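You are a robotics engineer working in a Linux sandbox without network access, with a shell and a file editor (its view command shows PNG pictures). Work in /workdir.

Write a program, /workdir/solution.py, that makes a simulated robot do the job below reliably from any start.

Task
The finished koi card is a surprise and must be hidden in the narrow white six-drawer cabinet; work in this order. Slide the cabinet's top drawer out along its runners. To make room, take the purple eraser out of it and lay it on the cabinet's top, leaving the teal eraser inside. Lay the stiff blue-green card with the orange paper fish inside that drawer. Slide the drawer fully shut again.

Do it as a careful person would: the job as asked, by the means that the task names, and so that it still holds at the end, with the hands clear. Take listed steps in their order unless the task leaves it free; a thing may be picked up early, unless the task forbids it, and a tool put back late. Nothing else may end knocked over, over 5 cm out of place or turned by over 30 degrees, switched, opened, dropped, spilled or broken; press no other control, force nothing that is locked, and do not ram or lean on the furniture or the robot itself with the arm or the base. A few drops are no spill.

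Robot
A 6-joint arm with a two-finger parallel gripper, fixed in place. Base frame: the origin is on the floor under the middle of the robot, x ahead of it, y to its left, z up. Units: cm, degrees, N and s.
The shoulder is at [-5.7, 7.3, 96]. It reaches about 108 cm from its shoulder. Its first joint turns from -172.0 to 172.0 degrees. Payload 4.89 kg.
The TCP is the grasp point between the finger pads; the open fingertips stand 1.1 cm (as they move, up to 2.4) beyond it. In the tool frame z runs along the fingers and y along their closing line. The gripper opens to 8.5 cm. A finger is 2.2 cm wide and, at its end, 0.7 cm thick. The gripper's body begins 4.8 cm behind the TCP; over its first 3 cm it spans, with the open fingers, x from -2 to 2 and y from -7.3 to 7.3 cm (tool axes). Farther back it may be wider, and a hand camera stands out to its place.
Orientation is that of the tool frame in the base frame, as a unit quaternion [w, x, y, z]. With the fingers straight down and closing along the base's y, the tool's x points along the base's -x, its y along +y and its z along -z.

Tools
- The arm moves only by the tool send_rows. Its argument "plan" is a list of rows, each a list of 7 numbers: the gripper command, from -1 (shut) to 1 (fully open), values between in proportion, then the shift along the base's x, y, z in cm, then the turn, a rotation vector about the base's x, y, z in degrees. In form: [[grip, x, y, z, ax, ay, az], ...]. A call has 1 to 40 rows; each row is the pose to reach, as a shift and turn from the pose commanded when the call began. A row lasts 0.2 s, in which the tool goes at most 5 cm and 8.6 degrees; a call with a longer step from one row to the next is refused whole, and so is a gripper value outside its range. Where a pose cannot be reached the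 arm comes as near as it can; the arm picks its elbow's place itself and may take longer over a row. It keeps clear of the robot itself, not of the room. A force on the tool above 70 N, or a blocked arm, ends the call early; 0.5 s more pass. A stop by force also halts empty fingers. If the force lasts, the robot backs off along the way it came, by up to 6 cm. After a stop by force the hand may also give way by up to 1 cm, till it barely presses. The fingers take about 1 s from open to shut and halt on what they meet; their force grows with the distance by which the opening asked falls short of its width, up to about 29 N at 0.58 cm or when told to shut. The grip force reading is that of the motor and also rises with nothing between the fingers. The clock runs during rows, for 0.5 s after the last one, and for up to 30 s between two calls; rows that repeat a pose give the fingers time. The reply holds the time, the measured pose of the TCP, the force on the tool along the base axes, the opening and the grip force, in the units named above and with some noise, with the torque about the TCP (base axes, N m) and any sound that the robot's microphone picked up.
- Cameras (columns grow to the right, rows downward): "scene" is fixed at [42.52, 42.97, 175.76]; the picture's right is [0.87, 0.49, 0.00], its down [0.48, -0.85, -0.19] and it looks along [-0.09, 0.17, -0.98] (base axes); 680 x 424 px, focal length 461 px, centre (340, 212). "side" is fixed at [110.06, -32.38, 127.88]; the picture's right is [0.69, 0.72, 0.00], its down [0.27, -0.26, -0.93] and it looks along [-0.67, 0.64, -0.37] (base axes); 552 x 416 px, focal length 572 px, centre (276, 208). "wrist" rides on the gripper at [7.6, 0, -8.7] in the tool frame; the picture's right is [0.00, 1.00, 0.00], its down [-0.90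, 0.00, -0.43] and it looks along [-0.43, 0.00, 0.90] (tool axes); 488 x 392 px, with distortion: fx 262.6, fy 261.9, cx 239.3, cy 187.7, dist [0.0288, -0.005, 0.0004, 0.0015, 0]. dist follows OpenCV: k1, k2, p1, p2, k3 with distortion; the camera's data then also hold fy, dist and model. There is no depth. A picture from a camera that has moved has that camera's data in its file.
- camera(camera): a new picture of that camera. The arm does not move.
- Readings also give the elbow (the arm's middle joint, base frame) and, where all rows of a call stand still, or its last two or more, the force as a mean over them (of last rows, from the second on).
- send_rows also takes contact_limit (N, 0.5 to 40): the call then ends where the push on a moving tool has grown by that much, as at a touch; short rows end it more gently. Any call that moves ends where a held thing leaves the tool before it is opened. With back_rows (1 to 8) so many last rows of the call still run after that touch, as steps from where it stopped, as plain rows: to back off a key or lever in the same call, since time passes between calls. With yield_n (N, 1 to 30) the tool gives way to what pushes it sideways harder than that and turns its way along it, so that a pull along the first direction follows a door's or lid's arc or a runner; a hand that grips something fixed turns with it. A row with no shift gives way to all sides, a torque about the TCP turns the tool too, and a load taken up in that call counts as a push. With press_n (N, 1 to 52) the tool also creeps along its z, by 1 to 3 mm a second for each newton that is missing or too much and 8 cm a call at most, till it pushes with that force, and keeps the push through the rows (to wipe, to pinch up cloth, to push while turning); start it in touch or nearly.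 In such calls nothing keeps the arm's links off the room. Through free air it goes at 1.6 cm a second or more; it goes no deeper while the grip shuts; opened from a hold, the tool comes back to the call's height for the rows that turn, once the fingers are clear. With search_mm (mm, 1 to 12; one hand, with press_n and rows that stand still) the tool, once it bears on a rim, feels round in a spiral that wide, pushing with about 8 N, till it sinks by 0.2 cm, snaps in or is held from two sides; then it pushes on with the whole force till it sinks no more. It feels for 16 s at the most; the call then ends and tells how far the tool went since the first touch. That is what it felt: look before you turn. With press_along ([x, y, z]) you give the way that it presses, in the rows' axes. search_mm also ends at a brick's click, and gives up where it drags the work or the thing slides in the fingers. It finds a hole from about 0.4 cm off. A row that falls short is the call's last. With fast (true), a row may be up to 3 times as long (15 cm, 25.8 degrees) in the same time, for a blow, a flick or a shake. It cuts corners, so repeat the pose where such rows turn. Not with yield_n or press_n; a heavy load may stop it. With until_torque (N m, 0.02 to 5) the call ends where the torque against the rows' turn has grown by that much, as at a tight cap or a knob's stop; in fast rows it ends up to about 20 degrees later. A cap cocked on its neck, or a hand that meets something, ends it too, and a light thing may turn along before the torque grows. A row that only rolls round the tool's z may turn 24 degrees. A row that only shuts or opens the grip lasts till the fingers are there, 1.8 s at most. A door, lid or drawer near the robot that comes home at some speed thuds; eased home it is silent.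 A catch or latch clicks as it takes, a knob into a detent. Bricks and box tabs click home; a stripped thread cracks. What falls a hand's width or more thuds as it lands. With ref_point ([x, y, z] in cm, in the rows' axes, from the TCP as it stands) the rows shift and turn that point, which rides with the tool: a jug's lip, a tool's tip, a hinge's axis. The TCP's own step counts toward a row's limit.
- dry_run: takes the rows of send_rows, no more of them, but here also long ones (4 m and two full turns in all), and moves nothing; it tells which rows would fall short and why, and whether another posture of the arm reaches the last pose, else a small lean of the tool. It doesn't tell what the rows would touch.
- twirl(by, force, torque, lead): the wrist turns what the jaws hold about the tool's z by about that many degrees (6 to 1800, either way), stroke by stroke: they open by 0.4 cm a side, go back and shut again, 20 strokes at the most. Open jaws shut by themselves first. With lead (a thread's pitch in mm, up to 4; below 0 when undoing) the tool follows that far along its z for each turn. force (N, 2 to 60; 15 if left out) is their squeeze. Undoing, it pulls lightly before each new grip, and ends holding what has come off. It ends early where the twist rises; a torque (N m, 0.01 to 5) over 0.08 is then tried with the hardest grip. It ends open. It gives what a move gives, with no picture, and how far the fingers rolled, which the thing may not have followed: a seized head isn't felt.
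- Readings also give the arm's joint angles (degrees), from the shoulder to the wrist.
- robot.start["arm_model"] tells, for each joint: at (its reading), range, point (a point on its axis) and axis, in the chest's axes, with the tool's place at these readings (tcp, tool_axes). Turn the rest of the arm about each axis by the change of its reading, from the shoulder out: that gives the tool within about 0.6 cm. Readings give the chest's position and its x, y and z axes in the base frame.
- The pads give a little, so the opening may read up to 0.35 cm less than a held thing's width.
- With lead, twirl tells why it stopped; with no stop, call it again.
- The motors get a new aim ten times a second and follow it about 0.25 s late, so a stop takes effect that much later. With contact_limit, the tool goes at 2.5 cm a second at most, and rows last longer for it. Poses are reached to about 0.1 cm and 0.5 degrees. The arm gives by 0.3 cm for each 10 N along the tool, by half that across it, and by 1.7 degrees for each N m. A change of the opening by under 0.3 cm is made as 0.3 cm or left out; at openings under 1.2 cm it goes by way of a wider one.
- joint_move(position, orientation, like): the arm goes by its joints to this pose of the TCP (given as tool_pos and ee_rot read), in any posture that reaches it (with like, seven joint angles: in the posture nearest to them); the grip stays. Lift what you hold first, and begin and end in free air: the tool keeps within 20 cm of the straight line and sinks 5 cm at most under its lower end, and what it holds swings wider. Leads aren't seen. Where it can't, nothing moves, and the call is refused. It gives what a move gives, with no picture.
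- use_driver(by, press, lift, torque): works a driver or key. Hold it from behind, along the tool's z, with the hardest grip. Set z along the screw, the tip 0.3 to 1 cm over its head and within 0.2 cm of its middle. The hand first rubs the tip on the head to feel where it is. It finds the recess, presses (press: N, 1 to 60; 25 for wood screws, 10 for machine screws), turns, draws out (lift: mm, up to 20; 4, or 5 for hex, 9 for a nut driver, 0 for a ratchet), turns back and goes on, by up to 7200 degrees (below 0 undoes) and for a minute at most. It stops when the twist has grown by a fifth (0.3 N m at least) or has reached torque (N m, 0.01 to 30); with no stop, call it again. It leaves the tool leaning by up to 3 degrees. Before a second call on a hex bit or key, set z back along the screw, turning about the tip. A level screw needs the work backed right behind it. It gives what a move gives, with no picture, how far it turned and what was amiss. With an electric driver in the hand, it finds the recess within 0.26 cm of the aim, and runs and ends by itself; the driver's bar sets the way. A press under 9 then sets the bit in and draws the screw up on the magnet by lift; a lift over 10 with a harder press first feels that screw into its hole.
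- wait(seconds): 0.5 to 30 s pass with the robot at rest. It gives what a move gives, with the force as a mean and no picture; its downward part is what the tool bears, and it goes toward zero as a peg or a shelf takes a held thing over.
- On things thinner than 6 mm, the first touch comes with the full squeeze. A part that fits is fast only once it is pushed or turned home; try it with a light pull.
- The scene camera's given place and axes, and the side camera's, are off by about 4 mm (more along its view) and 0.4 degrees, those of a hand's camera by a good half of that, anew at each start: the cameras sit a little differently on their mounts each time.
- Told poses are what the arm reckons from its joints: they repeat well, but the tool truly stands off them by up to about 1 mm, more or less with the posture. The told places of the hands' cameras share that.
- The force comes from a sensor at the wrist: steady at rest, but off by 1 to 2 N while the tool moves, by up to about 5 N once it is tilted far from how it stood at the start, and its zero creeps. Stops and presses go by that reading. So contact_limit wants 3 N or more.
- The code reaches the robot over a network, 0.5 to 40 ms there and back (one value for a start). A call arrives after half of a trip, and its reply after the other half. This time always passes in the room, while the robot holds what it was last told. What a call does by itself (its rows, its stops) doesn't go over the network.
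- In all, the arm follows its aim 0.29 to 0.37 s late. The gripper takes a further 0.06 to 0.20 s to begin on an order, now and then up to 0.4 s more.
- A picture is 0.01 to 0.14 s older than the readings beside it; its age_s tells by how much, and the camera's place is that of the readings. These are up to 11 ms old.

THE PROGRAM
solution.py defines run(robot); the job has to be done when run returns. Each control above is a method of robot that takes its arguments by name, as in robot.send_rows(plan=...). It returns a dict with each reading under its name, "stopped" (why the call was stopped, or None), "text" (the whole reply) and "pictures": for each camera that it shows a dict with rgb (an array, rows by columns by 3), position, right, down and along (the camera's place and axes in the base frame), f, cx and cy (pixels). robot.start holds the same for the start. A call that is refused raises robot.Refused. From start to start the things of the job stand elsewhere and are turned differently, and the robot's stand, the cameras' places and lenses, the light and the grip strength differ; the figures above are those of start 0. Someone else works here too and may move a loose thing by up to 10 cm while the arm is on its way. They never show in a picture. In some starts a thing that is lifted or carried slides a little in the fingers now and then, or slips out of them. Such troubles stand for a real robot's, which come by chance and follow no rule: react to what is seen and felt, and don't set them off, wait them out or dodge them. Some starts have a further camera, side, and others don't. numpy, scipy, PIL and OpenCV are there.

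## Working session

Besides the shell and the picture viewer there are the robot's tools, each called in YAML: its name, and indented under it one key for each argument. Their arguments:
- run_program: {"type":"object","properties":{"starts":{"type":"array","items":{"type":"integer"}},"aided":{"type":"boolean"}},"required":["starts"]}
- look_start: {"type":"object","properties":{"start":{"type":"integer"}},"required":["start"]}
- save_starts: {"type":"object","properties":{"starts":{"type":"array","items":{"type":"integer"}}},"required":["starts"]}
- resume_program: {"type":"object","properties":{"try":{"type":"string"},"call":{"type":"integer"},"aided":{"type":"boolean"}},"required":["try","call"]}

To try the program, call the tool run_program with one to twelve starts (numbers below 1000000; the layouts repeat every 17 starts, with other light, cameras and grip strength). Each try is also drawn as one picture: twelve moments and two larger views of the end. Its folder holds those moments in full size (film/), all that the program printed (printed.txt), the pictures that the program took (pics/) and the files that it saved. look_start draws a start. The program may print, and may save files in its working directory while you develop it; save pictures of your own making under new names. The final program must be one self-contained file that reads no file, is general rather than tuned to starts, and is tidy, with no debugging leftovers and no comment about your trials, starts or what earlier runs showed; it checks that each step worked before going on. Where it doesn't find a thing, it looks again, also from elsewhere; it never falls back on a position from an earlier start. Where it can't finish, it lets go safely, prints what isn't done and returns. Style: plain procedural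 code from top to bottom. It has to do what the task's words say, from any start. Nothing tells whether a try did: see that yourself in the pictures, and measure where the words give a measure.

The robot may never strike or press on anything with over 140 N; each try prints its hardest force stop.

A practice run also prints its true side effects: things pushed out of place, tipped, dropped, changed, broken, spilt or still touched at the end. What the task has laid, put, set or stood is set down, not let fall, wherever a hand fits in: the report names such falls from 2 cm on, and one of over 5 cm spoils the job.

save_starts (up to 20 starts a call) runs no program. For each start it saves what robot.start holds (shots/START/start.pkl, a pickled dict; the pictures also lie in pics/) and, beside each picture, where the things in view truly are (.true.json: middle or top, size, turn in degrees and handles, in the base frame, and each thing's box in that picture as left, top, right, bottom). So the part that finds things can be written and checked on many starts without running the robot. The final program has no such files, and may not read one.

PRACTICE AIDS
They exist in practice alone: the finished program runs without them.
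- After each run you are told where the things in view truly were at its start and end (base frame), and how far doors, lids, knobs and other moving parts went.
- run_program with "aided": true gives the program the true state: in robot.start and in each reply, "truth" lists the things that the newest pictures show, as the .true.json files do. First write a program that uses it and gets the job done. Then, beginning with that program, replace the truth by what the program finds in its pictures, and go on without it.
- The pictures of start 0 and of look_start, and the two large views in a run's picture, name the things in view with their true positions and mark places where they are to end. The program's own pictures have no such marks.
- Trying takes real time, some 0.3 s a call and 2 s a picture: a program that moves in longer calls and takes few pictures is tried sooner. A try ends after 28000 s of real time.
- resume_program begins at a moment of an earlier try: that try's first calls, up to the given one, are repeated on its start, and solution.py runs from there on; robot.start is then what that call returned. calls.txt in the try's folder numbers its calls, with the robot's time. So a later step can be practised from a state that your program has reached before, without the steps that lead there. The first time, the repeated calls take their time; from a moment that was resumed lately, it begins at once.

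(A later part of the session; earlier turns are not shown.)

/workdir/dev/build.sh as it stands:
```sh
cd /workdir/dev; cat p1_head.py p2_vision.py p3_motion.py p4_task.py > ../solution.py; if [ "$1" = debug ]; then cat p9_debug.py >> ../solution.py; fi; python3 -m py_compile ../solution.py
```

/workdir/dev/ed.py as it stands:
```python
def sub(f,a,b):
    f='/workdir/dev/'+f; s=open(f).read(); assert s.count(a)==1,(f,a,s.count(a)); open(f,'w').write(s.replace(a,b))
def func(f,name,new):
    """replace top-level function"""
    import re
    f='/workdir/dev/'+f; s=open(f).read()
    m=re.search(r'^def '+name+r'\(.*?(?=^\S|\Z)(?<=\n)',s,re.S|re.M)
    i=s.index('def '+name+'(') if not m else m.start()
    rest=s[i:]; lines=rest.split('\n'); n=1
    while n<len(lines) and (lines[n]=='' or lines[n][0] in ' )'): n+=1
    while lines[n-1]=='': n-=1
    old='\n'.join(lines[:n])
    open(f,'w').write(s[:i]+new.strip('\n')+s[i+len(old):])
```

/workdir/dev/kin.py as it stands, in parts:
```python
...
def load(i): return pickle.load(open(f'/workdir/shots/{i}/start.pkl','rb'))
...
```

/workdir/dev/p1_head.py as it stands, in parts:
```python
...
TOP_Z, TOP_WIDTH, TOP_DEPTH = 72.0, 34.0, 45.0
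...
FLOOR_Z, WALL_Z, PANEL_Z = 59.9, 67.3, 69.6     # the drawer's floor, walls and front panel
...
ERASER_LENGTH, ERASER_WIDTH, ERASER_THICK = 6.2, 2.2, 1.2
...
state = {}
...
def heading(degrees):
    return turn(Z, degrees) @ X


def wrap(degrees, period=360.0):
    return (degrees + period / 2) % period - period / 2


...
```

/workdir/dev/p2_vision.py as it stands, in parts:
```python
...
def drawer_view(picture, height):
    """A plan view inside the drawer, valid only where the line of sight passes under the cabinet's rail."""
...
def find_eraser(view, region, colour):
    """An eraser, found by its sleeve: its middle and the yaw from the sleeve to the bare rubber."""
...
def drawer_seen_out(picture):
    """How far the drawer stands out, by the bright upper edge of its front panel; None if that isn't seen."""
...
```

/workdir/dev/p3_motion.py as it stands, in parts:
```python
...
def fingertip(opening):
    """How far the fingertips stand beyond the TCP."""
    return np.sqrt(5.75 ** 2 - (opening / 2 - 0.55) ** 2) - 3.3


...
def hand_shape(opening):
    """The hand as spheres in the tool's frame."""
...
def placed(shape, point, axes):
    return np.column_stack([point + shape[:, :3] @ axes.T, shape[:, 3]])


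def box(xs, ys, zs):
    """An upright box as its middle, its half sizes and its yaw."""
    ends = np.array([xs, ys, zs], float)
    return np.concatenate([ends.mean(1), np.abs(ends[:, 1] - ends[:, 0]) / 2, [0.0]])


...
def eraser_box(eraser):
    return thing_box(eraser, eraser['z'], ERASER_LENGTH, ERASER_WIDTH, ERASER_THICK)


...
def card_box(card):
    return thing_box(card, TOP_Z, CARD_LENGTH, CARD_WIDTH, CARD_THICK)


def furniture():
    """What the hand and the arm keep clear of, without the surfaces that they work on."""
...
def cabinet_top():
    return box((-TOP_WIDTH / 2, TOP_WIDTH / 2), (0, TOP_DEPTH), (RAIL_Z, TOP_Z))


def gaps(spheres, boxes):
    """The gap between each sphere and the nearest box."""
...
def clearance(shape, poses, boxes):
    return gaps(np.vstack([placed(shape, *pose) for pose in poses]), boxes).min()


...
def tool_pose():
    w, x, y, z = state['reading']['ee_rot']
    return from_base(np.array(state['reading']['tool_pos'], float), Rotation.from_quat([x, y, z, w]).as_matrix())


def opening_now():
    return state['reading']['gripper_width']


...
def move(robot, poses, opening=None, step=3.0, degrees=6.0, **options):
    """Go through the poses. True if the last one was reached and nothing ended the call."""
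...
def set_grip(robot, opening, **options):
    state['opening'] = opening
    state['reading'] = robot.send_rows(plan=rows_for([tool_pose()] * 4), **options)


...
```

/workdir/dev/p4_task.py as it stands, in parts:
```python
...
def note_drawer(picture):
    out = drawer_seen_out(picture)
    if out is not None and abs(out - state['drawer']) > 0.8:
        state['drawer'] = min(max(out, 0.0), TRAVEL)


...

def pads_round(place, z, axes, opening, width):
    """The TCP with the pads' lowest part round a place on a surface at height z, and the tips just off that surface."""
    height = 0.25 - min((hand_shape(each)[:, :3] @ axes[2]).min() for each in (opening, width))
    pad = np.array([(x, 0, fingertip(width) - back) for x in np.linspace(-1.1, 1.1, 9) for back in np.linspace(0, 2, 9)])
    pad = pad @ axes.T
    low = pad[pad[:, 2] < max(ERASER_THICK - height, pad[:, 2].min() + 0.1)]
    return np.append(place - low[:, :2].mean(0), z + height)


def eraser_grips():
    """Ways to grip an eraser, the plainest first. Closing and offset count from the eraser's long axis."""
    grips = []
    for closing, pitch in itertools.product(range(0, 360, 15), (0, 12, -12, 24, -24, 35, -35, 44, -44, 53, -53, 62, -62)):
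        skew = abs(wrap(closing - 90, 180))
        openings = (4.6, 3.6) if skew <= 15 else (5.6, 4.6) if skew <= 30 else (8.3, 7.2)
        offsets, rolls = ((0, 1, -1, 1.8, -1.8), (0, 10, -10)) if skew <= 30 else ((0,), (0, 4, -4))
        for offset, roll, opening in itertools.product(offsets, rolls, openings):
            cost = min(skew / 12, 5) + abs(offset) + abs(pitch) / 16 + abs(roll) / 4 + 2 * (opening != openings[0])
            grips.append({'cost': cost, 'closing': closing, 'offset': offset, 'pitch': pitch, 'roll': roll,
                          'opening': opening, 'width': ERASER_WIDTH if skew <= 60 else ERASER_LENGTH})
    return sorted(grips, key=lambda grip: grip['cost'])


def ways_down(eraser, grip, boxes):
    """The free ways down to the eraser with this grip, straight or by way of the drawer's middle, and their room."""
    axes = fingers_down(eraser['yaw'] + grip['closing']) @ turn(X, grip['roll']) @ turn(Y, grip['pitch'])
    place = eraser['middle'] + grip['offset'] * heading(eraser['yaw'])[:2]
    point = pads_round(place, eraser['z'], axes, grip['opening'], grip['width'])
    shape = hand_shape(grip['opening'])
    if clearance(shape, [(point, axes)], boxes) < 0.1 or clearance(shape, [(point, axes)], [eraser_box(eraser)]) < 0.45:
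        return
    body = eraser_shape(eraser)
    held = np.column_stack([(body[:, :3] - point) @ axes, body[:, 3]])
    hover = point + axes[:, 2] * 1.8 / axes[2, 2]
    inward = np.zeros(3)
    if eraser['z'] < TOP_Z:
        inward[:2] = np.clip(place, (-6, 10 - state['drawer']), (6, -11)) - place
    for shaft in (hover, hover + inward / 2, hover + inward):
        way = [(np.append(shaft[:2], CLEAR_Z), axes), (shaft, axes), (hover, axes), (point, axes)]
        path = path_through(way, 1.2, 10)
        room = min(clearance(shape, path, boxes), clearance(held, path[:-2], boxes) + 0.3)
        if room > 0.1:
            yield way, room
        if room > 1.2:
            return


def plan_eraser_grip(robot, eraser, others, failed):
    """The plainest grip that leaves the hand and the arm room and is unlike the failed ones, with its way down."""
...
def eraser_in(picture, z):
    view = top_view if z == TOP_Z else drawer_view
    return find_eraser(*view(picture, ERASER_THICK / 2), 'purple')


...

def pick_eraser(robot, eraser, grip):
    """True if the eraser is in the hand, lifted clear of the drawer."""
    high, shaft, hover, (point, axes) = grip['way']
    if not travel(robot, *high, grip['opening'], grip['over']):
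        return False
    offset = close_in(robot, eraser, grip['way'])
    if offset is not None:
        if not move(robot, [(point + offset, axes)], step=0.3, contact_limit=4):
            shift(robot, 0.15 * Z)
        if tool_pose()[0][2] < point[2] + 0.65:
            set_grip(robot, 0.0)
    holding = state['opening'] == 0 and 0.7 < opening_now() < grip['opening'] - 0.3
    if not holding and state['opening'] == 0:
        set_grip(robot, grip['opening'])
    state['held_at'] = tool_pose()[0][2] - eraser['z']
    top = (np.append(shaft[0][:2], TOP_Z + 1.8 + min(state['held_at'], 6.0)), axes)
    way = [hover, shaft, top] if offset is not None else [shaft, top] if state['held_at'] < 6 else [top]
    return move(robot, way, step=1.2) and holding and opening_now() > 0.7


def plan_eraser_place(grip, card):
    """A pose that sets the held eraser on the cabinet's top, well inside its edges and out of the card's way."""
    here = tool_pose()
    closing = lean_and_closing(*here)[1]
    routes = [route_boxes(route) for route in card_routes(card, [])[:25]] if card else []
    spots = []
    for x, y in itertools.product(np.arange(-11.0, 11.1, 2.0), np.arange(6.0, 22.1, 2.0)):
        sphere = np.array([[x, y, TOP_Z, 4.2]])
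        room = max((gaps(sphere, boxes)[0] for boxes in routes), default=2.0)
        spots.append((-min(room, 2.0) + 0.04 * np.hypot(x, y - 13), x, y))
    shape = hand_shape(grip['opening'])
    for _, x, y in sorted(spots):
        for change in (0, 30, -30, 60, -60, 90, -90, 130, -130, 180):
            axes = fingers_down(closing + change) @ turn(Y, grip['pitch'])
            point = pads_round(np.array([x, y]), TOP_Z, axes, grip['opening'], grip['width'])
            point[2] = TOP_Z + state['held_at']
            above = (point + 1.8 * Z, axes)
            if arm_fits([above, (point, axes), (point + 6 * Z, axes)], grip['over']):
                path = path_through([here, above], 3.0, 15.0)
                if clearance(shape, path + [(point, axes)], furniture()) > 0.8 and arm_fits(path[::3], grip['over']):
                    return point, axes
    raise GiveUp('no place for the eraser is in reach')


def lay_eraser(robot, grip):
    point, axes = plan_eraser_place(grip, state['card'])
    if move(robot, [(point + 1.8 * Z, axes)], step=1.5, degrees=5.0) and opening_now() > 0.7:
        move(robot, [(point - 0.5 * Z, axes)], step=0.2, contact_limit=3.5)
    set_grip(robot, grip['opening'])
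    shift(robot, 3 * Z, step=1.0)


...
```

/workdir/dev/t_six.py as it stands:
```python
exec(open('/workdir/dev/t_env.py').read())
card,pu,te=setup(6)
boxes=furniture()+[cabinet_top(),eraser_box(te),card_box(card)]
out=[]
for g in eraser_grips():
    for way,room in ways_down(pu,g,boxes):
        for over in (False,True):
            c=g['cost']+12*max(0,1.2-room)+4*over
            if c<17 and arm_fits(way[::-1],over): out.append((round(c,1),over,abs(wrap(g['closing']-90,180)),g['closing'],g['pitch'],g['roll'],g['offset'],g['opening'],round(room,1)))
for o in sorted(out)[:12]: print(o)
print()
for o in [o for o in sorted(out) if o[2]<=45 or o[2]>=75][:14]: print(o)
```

```bash
cd /workdir && cat > dev/t_tmp.py <<'E'
exec(open('/workdir/dev/t_env.py').read())
in_reach=lambda r,p: True
for n,stop in ((33,(-3.2,0.68,63.64)),(54,None)):
    d=pickle.load(open(f'/workdir/runs/016_start108/c{n}.pkl','rb')); state.update(d['state']); pic=d['pic']
    print(drawer_seen_out(pic),state['drawer']); note_drawer(pic)
    e=eraser_in(pic,FLOOR_Z); print(e)
    if n==33: failed=[]
    g=plan_eraser_grip(None,e,[eraser_box(find_eraser(*drawer_view(pic,.6),'teal')),card_box(state['card'])],failed)
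    failed=[g]
    print({k:v for k,v in g.items() if k!='way'},g['way'][3])
    if stop:
        S=placed(hand_shape(g['opening']),np.array(stop),g['way'][3][1])
        for b in furniture()+[cabinet_top(),eraser_box(e)]:
            G=gaps(S,[b]); 
            if G.min()<2.5: print(b,G.min(),hand_shape(g['opening'])[G.argmin()])
        print(S[:,2].min())
E
python3 dev/t_tmp.py; ls runs/016_start108/pics | tr '\n' ' '; sed -n 44,52p runs/016_start108/calls.txt | cut -c1-200
```

```text
35.29999999999991 36.2277568163046
{'middle': array([-3.08,  3.41]), 'sleeve': array([-2.79,  4.32]), 'yaw': -107.35403442382812, 'z': 59.9}
{'cost': np.float64(8.336747421922187), 'closing': 105, 'offset': 1.8, 'pitch': 35, 'roll': 0, 'opening': 4.6, 'width': 2.2, 'over': False} (array([-3.64,  0.94, 62.77]), array([[ 0.03,  1.  ,  0.02],
       [ 0.82, -0.04,  0.57],
       [ 0.57,  0.  , -0.82]]))
[ 0.   0.3 70.4 17.   0.3  0.7  0. ] 0.8431540765840547 [ 2.   -2.3  -5.48  0.  ]
[ 0.   22.5  70.85 17.   22.5   1.15  0.  ] 0.8431540765840485 [ 2.   -2.3  -5.48  0.  ]
[  -3.08    3.41   60.5     3.1     1.1     0.6  -107.35] 0.5287965039314848 [-1.1  -2.3   2.18  0.  ]
61.225587139332006
35.19999999999991 35.29999999999991
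{'middle': array([-3.03,  3.46]), 'sleeve': array([-2.73,  4.36]), 'yaw': -108.4349594116211, 'z': 59.9}
{'cost': 9.125, 'closing': 285, 'offset': 0, 'pitch': -62, 'roll': 0, 'opening': 4.6, 'width': 2.2, 'over': True} (array([-3.12,  1.97, 62.92]), array([[-0.03, -1.  ,  0.05],
       [-0.47,  0.06,  0.88],
       [-0.88,  0.  , -0.47]]))
000_scene.json 000_scene.png 000_side.json 000_side.png 000_wrist.json 000_wrist.png 001_scene.json 001_scene.png 003_wrist.json 003_wrist.png 023_wrist.json 023_wrist.png 025_wrist.json 025_wrist.png 034_wrist.json 034_wrist.png 036_wrist.json 036_wrist.png 044_wrist.json 044_wrist.png 058_wrist.json 058_wrist.png 061_wrist.json 061_wrist.png 073_wrist.json 073_wrist.png 084_wrist.json 084_wrist.png 087_wrist.json 087_wrist.png 101_wrist.json 101_wrist.png 103_wrist.json 103_wrist.png 112_wrist.json 112_wrist.png 114_wrist.json 114_wrist.png 122_wrist.json 122_wrist.png 124_wrist.json 124_wrist.png 130_wrist.json 130_wrist.png 150_wrist.json 150_wrist.png 152_wrist.json 152_wrist.png 167_wrist.json 167_wrist.png 44 135.0 s send_rows
45 135.1 s camera
46 137.7 s send_rows
47 138.8 s send_rows
48 143.6 s send_rows
49 150.1 s send_rows
50 155.1 s send_rows
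51 157.7 s joint_move
52 160.3 s joint_move
```

```bash
cd /workdir/dev && python3 - <<'E'
import sys; sys.path.insert(0,'/workdir/dev')
from ed import *
func('p4_task.py','pads_round','''
def pads_round(place, z, axes, grip):
    """The TCP with the pads' lowest part round a place on a surface at height z, and the tips just off that surface."""
    tip = fingertip(grip['width'])
    height = 0.25 + np.abs(axes[2]) @ (1.1, grip['opening'] / 2 + 0.7, tip)
    pad = np.array([(x, 0, tip - back) for x in np.linspace(-1.1, 1.1, 9) for back in np.linspace(0, 2, 9)]) @ axes.T
    low = pad[pad[:, 2] < max(ERASER_THICK - height, pad[:, 2].min() + 0.1)]
    return np.append(place - low[:, :2].mean(0), z + height)
''')
func('p4_task.py','eraser_grips','''
def eraser_grips():
    """Ways to grip an eraser, the plainest first. Closing and offset count from the eraser's long axis."""
    grips = []
    pitches = (0, 12, -12, 24, -24, 35, -35, 44, -44, 53, -53, 62, -62)
    for closing, pitch in itertools.product(range(0, 360, 15), pitches):
        skew = abs(wrap(closing - 90, 180))
        cos, sin, _ = heading(skew)
        width = min((ERASER_WIDTH + 2.2 * sin) / max(cos, 0.01), ERASER_LENGTH * sin + ERASER_WIDTH * cos)
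        openings = (4.6, 3.6) if skew <= 15 else (5.6, 4.6) if skew <= 30 else (8.3, 7.4)
        offsets, rolls = ((0, 1, -1, 1.8, -1.8), (0, 10, -10)) if skew <= 30 else ((0,), (0, 4, -4))
        for offset, roll, opening in itertools.product(offsets, rolls, openings):
            cost = min(skew / 10, 5) + abs(offset) + abs(pitch) / 16 + abs(roll) / 4 + 2 * (opening != openings[0])
            grips.append({'cost': cost, 'closing': closing, 'offset': offset, 'pitch': pitch, 'roll': roll,
                          'opening': opening, 'width': width})
    return sorted(grips, key=lambda grip: grip['cost'])
''')
sub('p4_task.py','''    point = pads_round(place, eraser['z'], axes, grip['opening'], grip['width'])
    shape = hand_shape(grip['opening'])
    if clearance(shape, [(point, axes)], boxes) < 0.1 or clearance(shape, [(point, axes)], [eraser_box(eraser)]) < 0.45:
        return
''','''    point = pads_round(place, eraser['z'], axes, grip)
    shape, surface = hand_shape(grip['opening']), box((-50, 50), (-50, 50), (0, eraser['z']))
    if clearance(shape, [(point, axes)], boxes + [surface]) < 0.1:
        return
    if clearance(shape, [(point, axes)], [eraser_box(eraser)]) < 0.45:
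        return
''')
sub('p4_task.py','''pads_round(np.array([x, y]), TOP_Z, axes, grip['opening'], grip['width'])''','''pads_round(np.array([x, y]), TOP_Z, axes, grip)''')
sub('p4_task.py','''def pick_eraser(''','''def close_on_eraser(robot, grip):
    """Shut the fingers. On a slanting eraser the hand draws back as their tips advance, so that it can turn square."""
    point, axes = tool_pose()
    for opening in np.arange(grip['width'], ERASER_WIDTH + 0.3, -0.8):
        move(robot, [(point - (fingertip(opening) - fingertip(grip['width'])) * axes[:, 2], axes)], opening)
        if opening_now() > opening + 0.4:
            break
    set_grip(robot, 0.0)
    for _ in range(2):
        if ERASER_WIDTH + 0.3 < opening_now() < ERASER_LENGTH - 0.4:
            set_grip(robot, opening_now() + 0.8)
            set_grip(robot, 0.0)


def pick_eraser(''')
sub('p4_task.py','''        if tool_pose()[0][2] < point[2] + 0.65:
            set_grip(robot, 0.0)
''','''        if tool_pose()[0][2] < point[2] + 0.65:
            close_on_eraser(robot, grip)
''')
sub('p4_task.py','''        move(robot, [(point - 0.5 * Z, axes)], step=0.2, contact_limit=3.5)''','''        move(robot, [(point - 0.9 * Z, axes)], step=0.2, contact_limit=3.5)''')
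E
python3 t_six.py | head -8; python3 t_plan.py | cut -c1-100; bash build.sh debug
```

```text
(np.float64(8.7), False, 60.0, 150, 35, 4, 0, 8.3, np.float64(1.2))
(np.float64(8.7), False, 60.0, 150, 35, 4, 0, 8.3, np.float64(1.2))
(np.float64(10.3), False, 60.0, 150, 35, -4, 0, 8.3, np.float64(1.0))
(np.float64(10.3), False, 60.0, 150, 35, -4, 0, 8.3, np.float64(1.0))
(np.float64(10.7), False, 45.0, 135, 35, 0, 0, 7.4, np.float64(1.0))
(np.float64(10.7), False, 45.0, 135, 35, 0, 0, 7.4, np.float64(1.0))
(np.float64(11.1), False, 60.0, 150, 35, -4, 0, 7.4, np.float64(1.1))
(np.float64(11.1), False, 60.0, 150, 35, -4, 0, 7.4, np.float64(1.1))
0 h1 pu [ -3.9  -13.15] 37 0.0s u w4.6 p0 sk0 gap 3.5 | place 0.6s [-9. 12.] x5.0 press 0.1s tilt 0 
1 h1 pu [  8.8  -23.38] -15 0.1s u w4.6 p0 sk0 gap 1.2 | place 0.1s [ 9. 12.] x-5.0 press 0.1s tilt 
2 h1 pu [  9.6  -23.58] 168 0.2s u w4.6 p24 sk0 gap 1.5 | place 0.1s [-3.55 18.12] x5.0 press 0.1s t
3 h1 pu [-2.7  -9.41] 164 0.0s u w4.6 p0 sk0 gap 2.5 | place 0.1s [5. 8.] x-8.5 press 0.1s tilt 0 | 
4 h1 pu [ -9.2  -23.64] -167 0.1s u w4.6 p-12 sk0 gap 1.9 | place 0.1s [ 3.34 15.9 ] x-8.5 press 0.1
5 h1 pu [ -1.8  -27.93] -150 0.2s u w4.6 p24 sk0 gap 1.7 | place 0.2s [11.28 11.51] x-1.5 press 0.1s
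6 h1 pu [-4.31  0.91] -144 2.2s u w8.3 p35 sk60 gap 1.2 | place 0.1s [-4.97 17.61] x2.0 press 0.1s t
7 h1 pu [ -4.   -25.36] 121 0.0s u w4.6 p0 sk0 gap 3.1 | place 0.1s [-1. 18.] x5.0 press 0.1s tilt 0
8 h1 pu [ -6.7 -24.2] 173 0.0s u w4.6 p0 sk0 gap 3.2 | place 0.4s [ 7. 16.] x-5.0 press 0.1s tilt 0 
9 h1 pu [ -3.4  -12.11] -142 0.0s u w4.6 p0 sk0 gap 4.7 | place 0.1s [-9. 12.] x5.0 press 0.1s tilt 
10 h1 pu [  5.8  -19.96] 101 0.1s u w4.6 p12 sk0 gap 1.4 | place 0.1s [-11.07   8.35] x2.0 press 0.5
11 h1 pu [ -1.   -17.17] -180 0.0s u w4.6 p0 sk0 gap 5.4 | place 0.4s [-9. 12.] x5.0 press 0.9s tilt
12 h1 pu [  8.3  -17.13] -28 0.1s u w4.6 p-12 sk0 gap 1.9 | place 0.1s [ 0.69 20.17] x-5.0 press 0.1
13 h1 pu [  1.9 -24.4] 16 0.0s u w4.6 p0 sk0 gap 3.0 | place 0.4s [ 9. 12.] x-5.0 press 0.1s tilt 0 
14 h1 pu [ -7.2  -22.02] 165 0.0s u w4.6 p0 sk0 gap 2.8 | place 0.1s [-7. 18.] x2.0 press 0.1s tilt 
15 h1 pu [  1.   -13.05] -49 0.0s u w4.6 p0 sk0 gap 4.5 | place 0.1s [-11.   6.] x2.0 press 0.5s til
16 h1 pu [ -4.1  -16.36] 144 0.0s u w4.6 p0 sk0 gap 4.2 | place 0.1s [-1. 18.] x5.0 press 0.1s tilt 
```

run_program:
  starts: [108,125,23]
  aided: true

```text
start 108: the program ran to its end; ended at 280 s after 98 calls; force stops 0; side effects: none; picture: runs/017_start108/film.png
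truly, at the start (base frame, cm): top paper cabinet drawer middle [81.3, 36.0, 62.6], slid to 0.0 (shut 0.0, open 36.5); paper cabinet top top [87.7, 42.5, 72.0], turned -45.0 degrees; koi slider card middle [79.5, 29.4, 72.2], turned -106.0 degrees; stamp platform middle [91.2, -11.3, 79.1], turned -45.0 degrees; stamp platform lid middle [99.6, -2.9, 89.4], turned to 105.0 degrees (shut -1.0, open 105.0)
truly, at the end (base frame, cm): top paper cabinet drawer middle [81.3, 36.0, 62.6], slid to -0.0 (shut 0.0, open 36.5); eraser middle [80.6, 42.9, 72.6], turned -139.0 degrees; paper cabinet top top [87.7, 42.5, 72.0], turned -45.0 degrees; koi slider card middle [85.4, 31.1, 60.1], turned -135.0 degrees; tape roll middle [95.4, 50.2, 74.3], turned -45.0 degrees; plywood square middle [105.4, 14.9, 78.2], turned -42.0 degrees; tape roll middle [90.9, 54.8, 74.3], turned -45.0 degrees; tape roll middle [100.0, 45.7, 74.3], turned -45.0 degrees; stamp platform lid middle [99.6, -2.9, 89.4], turned to 105.0 degrees (shut -1.0, open 105.0); tape stand middle [95.4, 50.2, 74.7], turned -45.0 degrees; tape roll middle [86.4, 59.3, 74.3], turned -45.0 degrees; paper koi middle [88.5, 33.7, 60.4], slid to 0.01 (shut 0.0, open 8.6); tape roll middle [104.5, 41.2, 74.3], turned -45.0 degrees; marker cap middle [115.0, 30.0, 91.2], turned -45.0 degrees; marker middle [113.8, 25.3, 85.8], turned -45.0 degrees
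truly, parts that move: top paper cabinet drawer slides from 0 (shut) to 365 (open) mm: 0 at the start, 0 to 363.6 on the way, -0 at the end; stamp platform lid turns from -1 (shut) to 105 (open) degrees: 105 at the start, 105 to 105 on the way, 105 at the end; paper koi slides from 0 (shut) to 86 (open) mm: 0 at the start, 0 to 0.1 on the way, 0.1 at the end; second paper cabinet drawer slides from 0 (shut) to 365 (open) mm: 0 at the start, 0 to 0 on the way, 0 at the end; third paper cabinet drawer slides from 0 (shut) to 365 (open) mm: 0 at the start, 0 to 0 on the way, 0 at the end; fourth paper cabinet drawer slides from 0 (shut) to 365 (open) mm: 0 at the start, 0 to 0 on the way, 0 at the end
Done: the purple eraser lies on the cabinet and the card is shut in the top drawer.

start 125: the program ran to its end; ended at 273 s after 97 calls; force stops 0; side effects: none; picture: runs/017_start125/film.png
truly, at the start (base frame, cm): top paper cabinet drawer middle [81.3, 36.0, 62.6], slid to 0.0 (shut 0.0, open 36.5); paper cabinet top top [87.7, 42.5, 72.0], turned -45.0 degrees; koi slider card middle [79.5, 29.4, 72.2], turned -106.0 degrees; paper koi middle [81.1, 33.2, 72.5], slid to 0.0 (shut 0.0, open 8.6); stamp platform middle [91.2, -11.3, 79.1], turned -45.0 degrees
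truly, at the end (base frame, cm): top paper cabinet drawer middle [81.3, 36.0, 62.6], slid to 0.0 (shut 0.0, open 36.5); eraser middle [80.9, 43.1, 72.6], turned 171.0 degrees; paper cabinet top top [87.7, 42.5, 72.0], turned -45.0 degrees; koi slider card middle [85.2, 31.4, 60.1], turned -135.0 degrees; tape roll middle [95.4, 50.2, 74.3], turned -45.0 degrees; plywood square middle [105.4, 14.9, 78.2], turned -42.0 degrees; tape roll middle [90.9, 54.8, 74.3], turned -45.0 degrees; tape roll middle [100.0, 45.7, 74.3], turned -45.0 degrees; stamp platform lid middle [99.6, -2.9, 89.4], turned to 105.0 degrees (shut -1.0, open 105.0); tape stand middle [95.4, 50.2, 74.7], turned -45.0 degrees; marker cap middle [113.8, 25.3, 91.2], turned -45.0 degrees; tape roll middle [86.4, 59.3, 74.3], turned -45.0 degrees; tape roll middle [104.5, 41.2, 74.3], turned -45.0 degrees; marker cap middle [115.0, 30.0, 91.2], turned -45.0 degrees; marker middle [113.8, 25.3, 85.8], turned -45.0 degrees
truly, parts that move: top paper cabinet drawer slides from 0 (shut) to 365 (open) mm: 0 at the start, 0 to 362.3 on the way, 0 at the end; paper koi slides from 0 (shut) to 86 (open) mm: 0 at the start, 0 to 0.1 on the way, 0.1 at the end; stamp platform lid turns from -1 (shut) to 105 (open) degrees: 105 at the start, 105 to 105 on the way, 105 at the end; second paper cabinet drawer slides from 0 (shut) to 365 (open) mm: 0 at the start, 0 to 0 on the way, 0 at the end; third paper cabinet drawer slides from 0 (shut) to 365 (open) mm: 0 at the start, 0 to 0 on the way, 0 at the end; fourth paper cabinet drawer slides from 0 (shut) to 365 (open) mm: 0 at the start, 0 to 0 on the way, 0 at the end
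Done: the purple eraser lies on the cabinet and the card is shut in the top drawer.

start 23: the program ran to its end; ended at 286 s after 102 calls; force stops 0; side effects: none; picture: runs/017_start23/film.png
truly, at the start (base frame, cm): top paper cabinet drawer middle [81.3, 36.0, 62.6], slid to 0.0 (shut 0.0, open 36.5); paper cabinet top top [87.8, 42.5, 72.0], turned -45.0 degrees; koi slider card middle [79.5, 29.3, 72.2], turned -107.0 degrees
truly, at the end (base frame, cm): top paper cabinet drawer middle [81.3, 36.0, 62.6], slid to -0.0 (shut 0.0, open 36.5); eraser middle [79.5, 40.8, 72.6], turned -130.0 degrees; paper cabinet top top [87.8, 42.5, 72.0], turned -45.0 degrees; koi slider card middle [85.3, 31.5, 60.1], turned -135.0 degrees; plywood square middle [105.4, 14.8, 78.2], turned -42.0 degrees; tape roll middle [95.5, 50.2, 74.3], turned -45.0 degrees; stamp platform lid middle [99.6, -2.9, 89.4], turned to 105.0 degrees (shut -1.0, open 105.0); tape roll middle [100.0, 45.7, 74.3], turned -45.0 degrees; tape roll middle [90.9, 54.7, 74.3], turned -45.0 degrees; marker cap middle [113.8, 25.3, 91.2], turned -45.0 degrees; tape stand middle [95.5, 50.2, 74.7], turned -45.0 degrees; tape roll middle [104.5, 41.2, 74.3], turned -45.0 degrees; tape roll middle [86.4, 59.3, 74.3], turned -45.0 degrees; marker cap middle [115.0, 29.9, 91.2], turned -45.0 degrees; marker middle [113.8, 25.3, 85.8], turned -45.0 degrees
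truly, parts that move: top paper cabinet drawer slides from 0 (shut) to 365 (open) mm: 0 at the start, 0 to 363.3 on the way, -0 at the end; paper koi slides from 0 (shut) to 86 (open) mm: 0 at the start, 0 to 0.1 on the way, 0.1 at the end; stamp platform lid turns from -1 (shut) to 105 (open) degrees: 105 at the start, 105 to 105 on the way, 105 at the end; second paper cabinet drawer slides from 0 (shut) to 365 (open) mm: 0 at the start, 0 to 0 on the way, 0 at the end; third paper cabinet drawer slides from 0 (shut) to 365 (open) mm: 0 at the start, 0 to 0 on the way, 0 at the end; fourth paper cabinet drawer slides from 0 (shut) to 365 (open) mm: 0 at the start, 0 to 0 on the way, 0 at the end
Done: the purple eraser lies on the cabinet and the card is shut in the top drawer.
```

```bash
cd /workdir && for s in 108 125 23; do echo == $s; grep "pick_era\|lay_eraser\|close_on" runs/017_start$s/log.txt | grep -v "send travel\|dry_\|close_in" | sed 's/<take_out_eraser//; s/<pick_eraser//; s/koi([^)]*)//' | cut -c1-150; done
```

```text
== 108
 28 send pick_eraser t82 p(-3.8,0.84,62.66) F(-0,-1,-0.6) w8.48 g0
 29 send close_on_eraser t83 p(-3.8,0.84,62.66) F(-0,-1,-0.7) w6.48 g0
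 30 send close_on_eraser t84 p(-3.7,0.76,62.74) F(-0,-1,-1.2) w5.68 g0
 31 send close_on_eraser t86 p(-3.7,0.61,62.95) F(-0,-0,-1.1) w4.88 g0
 32 send close_on_eraser t87 p(-3.7,0.62,63.05) F(-0,-0,-1.5) w4.12 g0
 33 send close_on_eraser t88 p(-3.7,0.46,63.16) F(0,-0,-0.6) w3.32 g0
 34 send set_grip<close_on_eraser<take_ou t90 p(-3.7,0.44,63.23) F(0,-0,0.6) w2.32 g27
 35 send pick_eraser t94 p(-3.8,-6.25,77.02) F(0,-1,-1.9) w2.28 g26
 36 send lay_eraser t98 p(-5.0,17.61,77.13) F(0,-1,-1.2) w2.28 g27
 37 send lay_eraser t101 p(-5.0,17.63,75.43) F(0,-0,0.5) w2.28 g27 STOP 12: touch
 38 send set_grip<lay_eraser t104 p(-5.0,17.63,75.42) F(-0,-1,-1.0) w8.32 g0
 39 send shift<lay_eraser t105 p(-5.0,17.63,78.41) F(0,-1,-1.7) w8.32 g0
== 125
 30 send pick_eraser t81 p(-3.7,0.68,62.29) F(3,1,-0.4) w8.53 g0
 31 send close_on_eraser t82 p(-3.7,0.67,62.28) F(2,1,-0.3) w6.51 g0
 32 send close_on_eraser t83 p(-3.7,0.56,62.37) F(2,1,-0.4) w6.49 g27
 33 send set_grip<close_on_eraser<take_ou t85 p(-3.7,0.56,62.36) F(3,1,-0.5) w6.49 g43
 34 send pick_eraser t89 p(-3.9,-6.44,76.33) F(3,0,-0.9) w6.49 g42
 35 send lay_eraser t94 p(-4.9,17.66,76.21) F(3,0,-0.5) w6.49 g41
 36 send lay_eraser t96 p(-4.9,17.66,74.46) F(3,0,0.8) w6.49 g42 STOP 12: touch
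 37 send set_grip<lay_eraser t98 p(-4.9,17.66,74.46) F(3,0,0.4) w8.27 g0
 38 send shift<lay_eraser t100 p(-5.0,17.58,77.48) F(3,1,-0.4) w8.27 g0
== 23
 32 send pick_eraser t85 p(-4.0,1.07,62.27) F(0,-1,-0.1) w8.52 g0
 33 send close_on_eraser t86 p(-4.0,1.07,62.27) F(-0,-1,0.1) w6.53 g0
 34 send close_on_eraser t88 p(-4.0,0.92,62.40) F(-0,-1,-0.4) w5.72 g0
 35 send close_on_eraser t89 p(-4.1,0.89,62.60) F(0,-1,-0.4) w4.91 g0
 36 send close_on_eraser t90 p(-3.9,0.87,62.62) F(-0,-1,-0.9) w4.04 g0
 37 send close_on_eraser t91 p(-4.1,0.72,62.74) F(0,-1,-0.5) w3.24 g0
 38 send set_grip<close_on_eraser<take_ou t93 p(-4.1,0.72,62.77) F(0,-1,0.6) w2.2 g31
 39 send pick_eraser t98 p(-3.8,-6.53,76.65) F(-0,-1,-1.1) w2.2 g32
 40 send lay_eraser t102 p(-5.0,17.59,76.71) F(0,-1,-0.5) w2.2 g32
 41 send lay_eraser t105 p(-5.0,17.64,74.88) F(0,-0,0.5) w2.2 g31 STOP 12: touch
 42 send set_grip<lay_eraser t107 p(-5.0,17.64,74.87) F(-0,-1,0.0) w8.28 g0
 43 send shift<lay_eraser t109 p(-5.0,17.62,77.83) F(0,-1,-1.1) w8.32 g0
```

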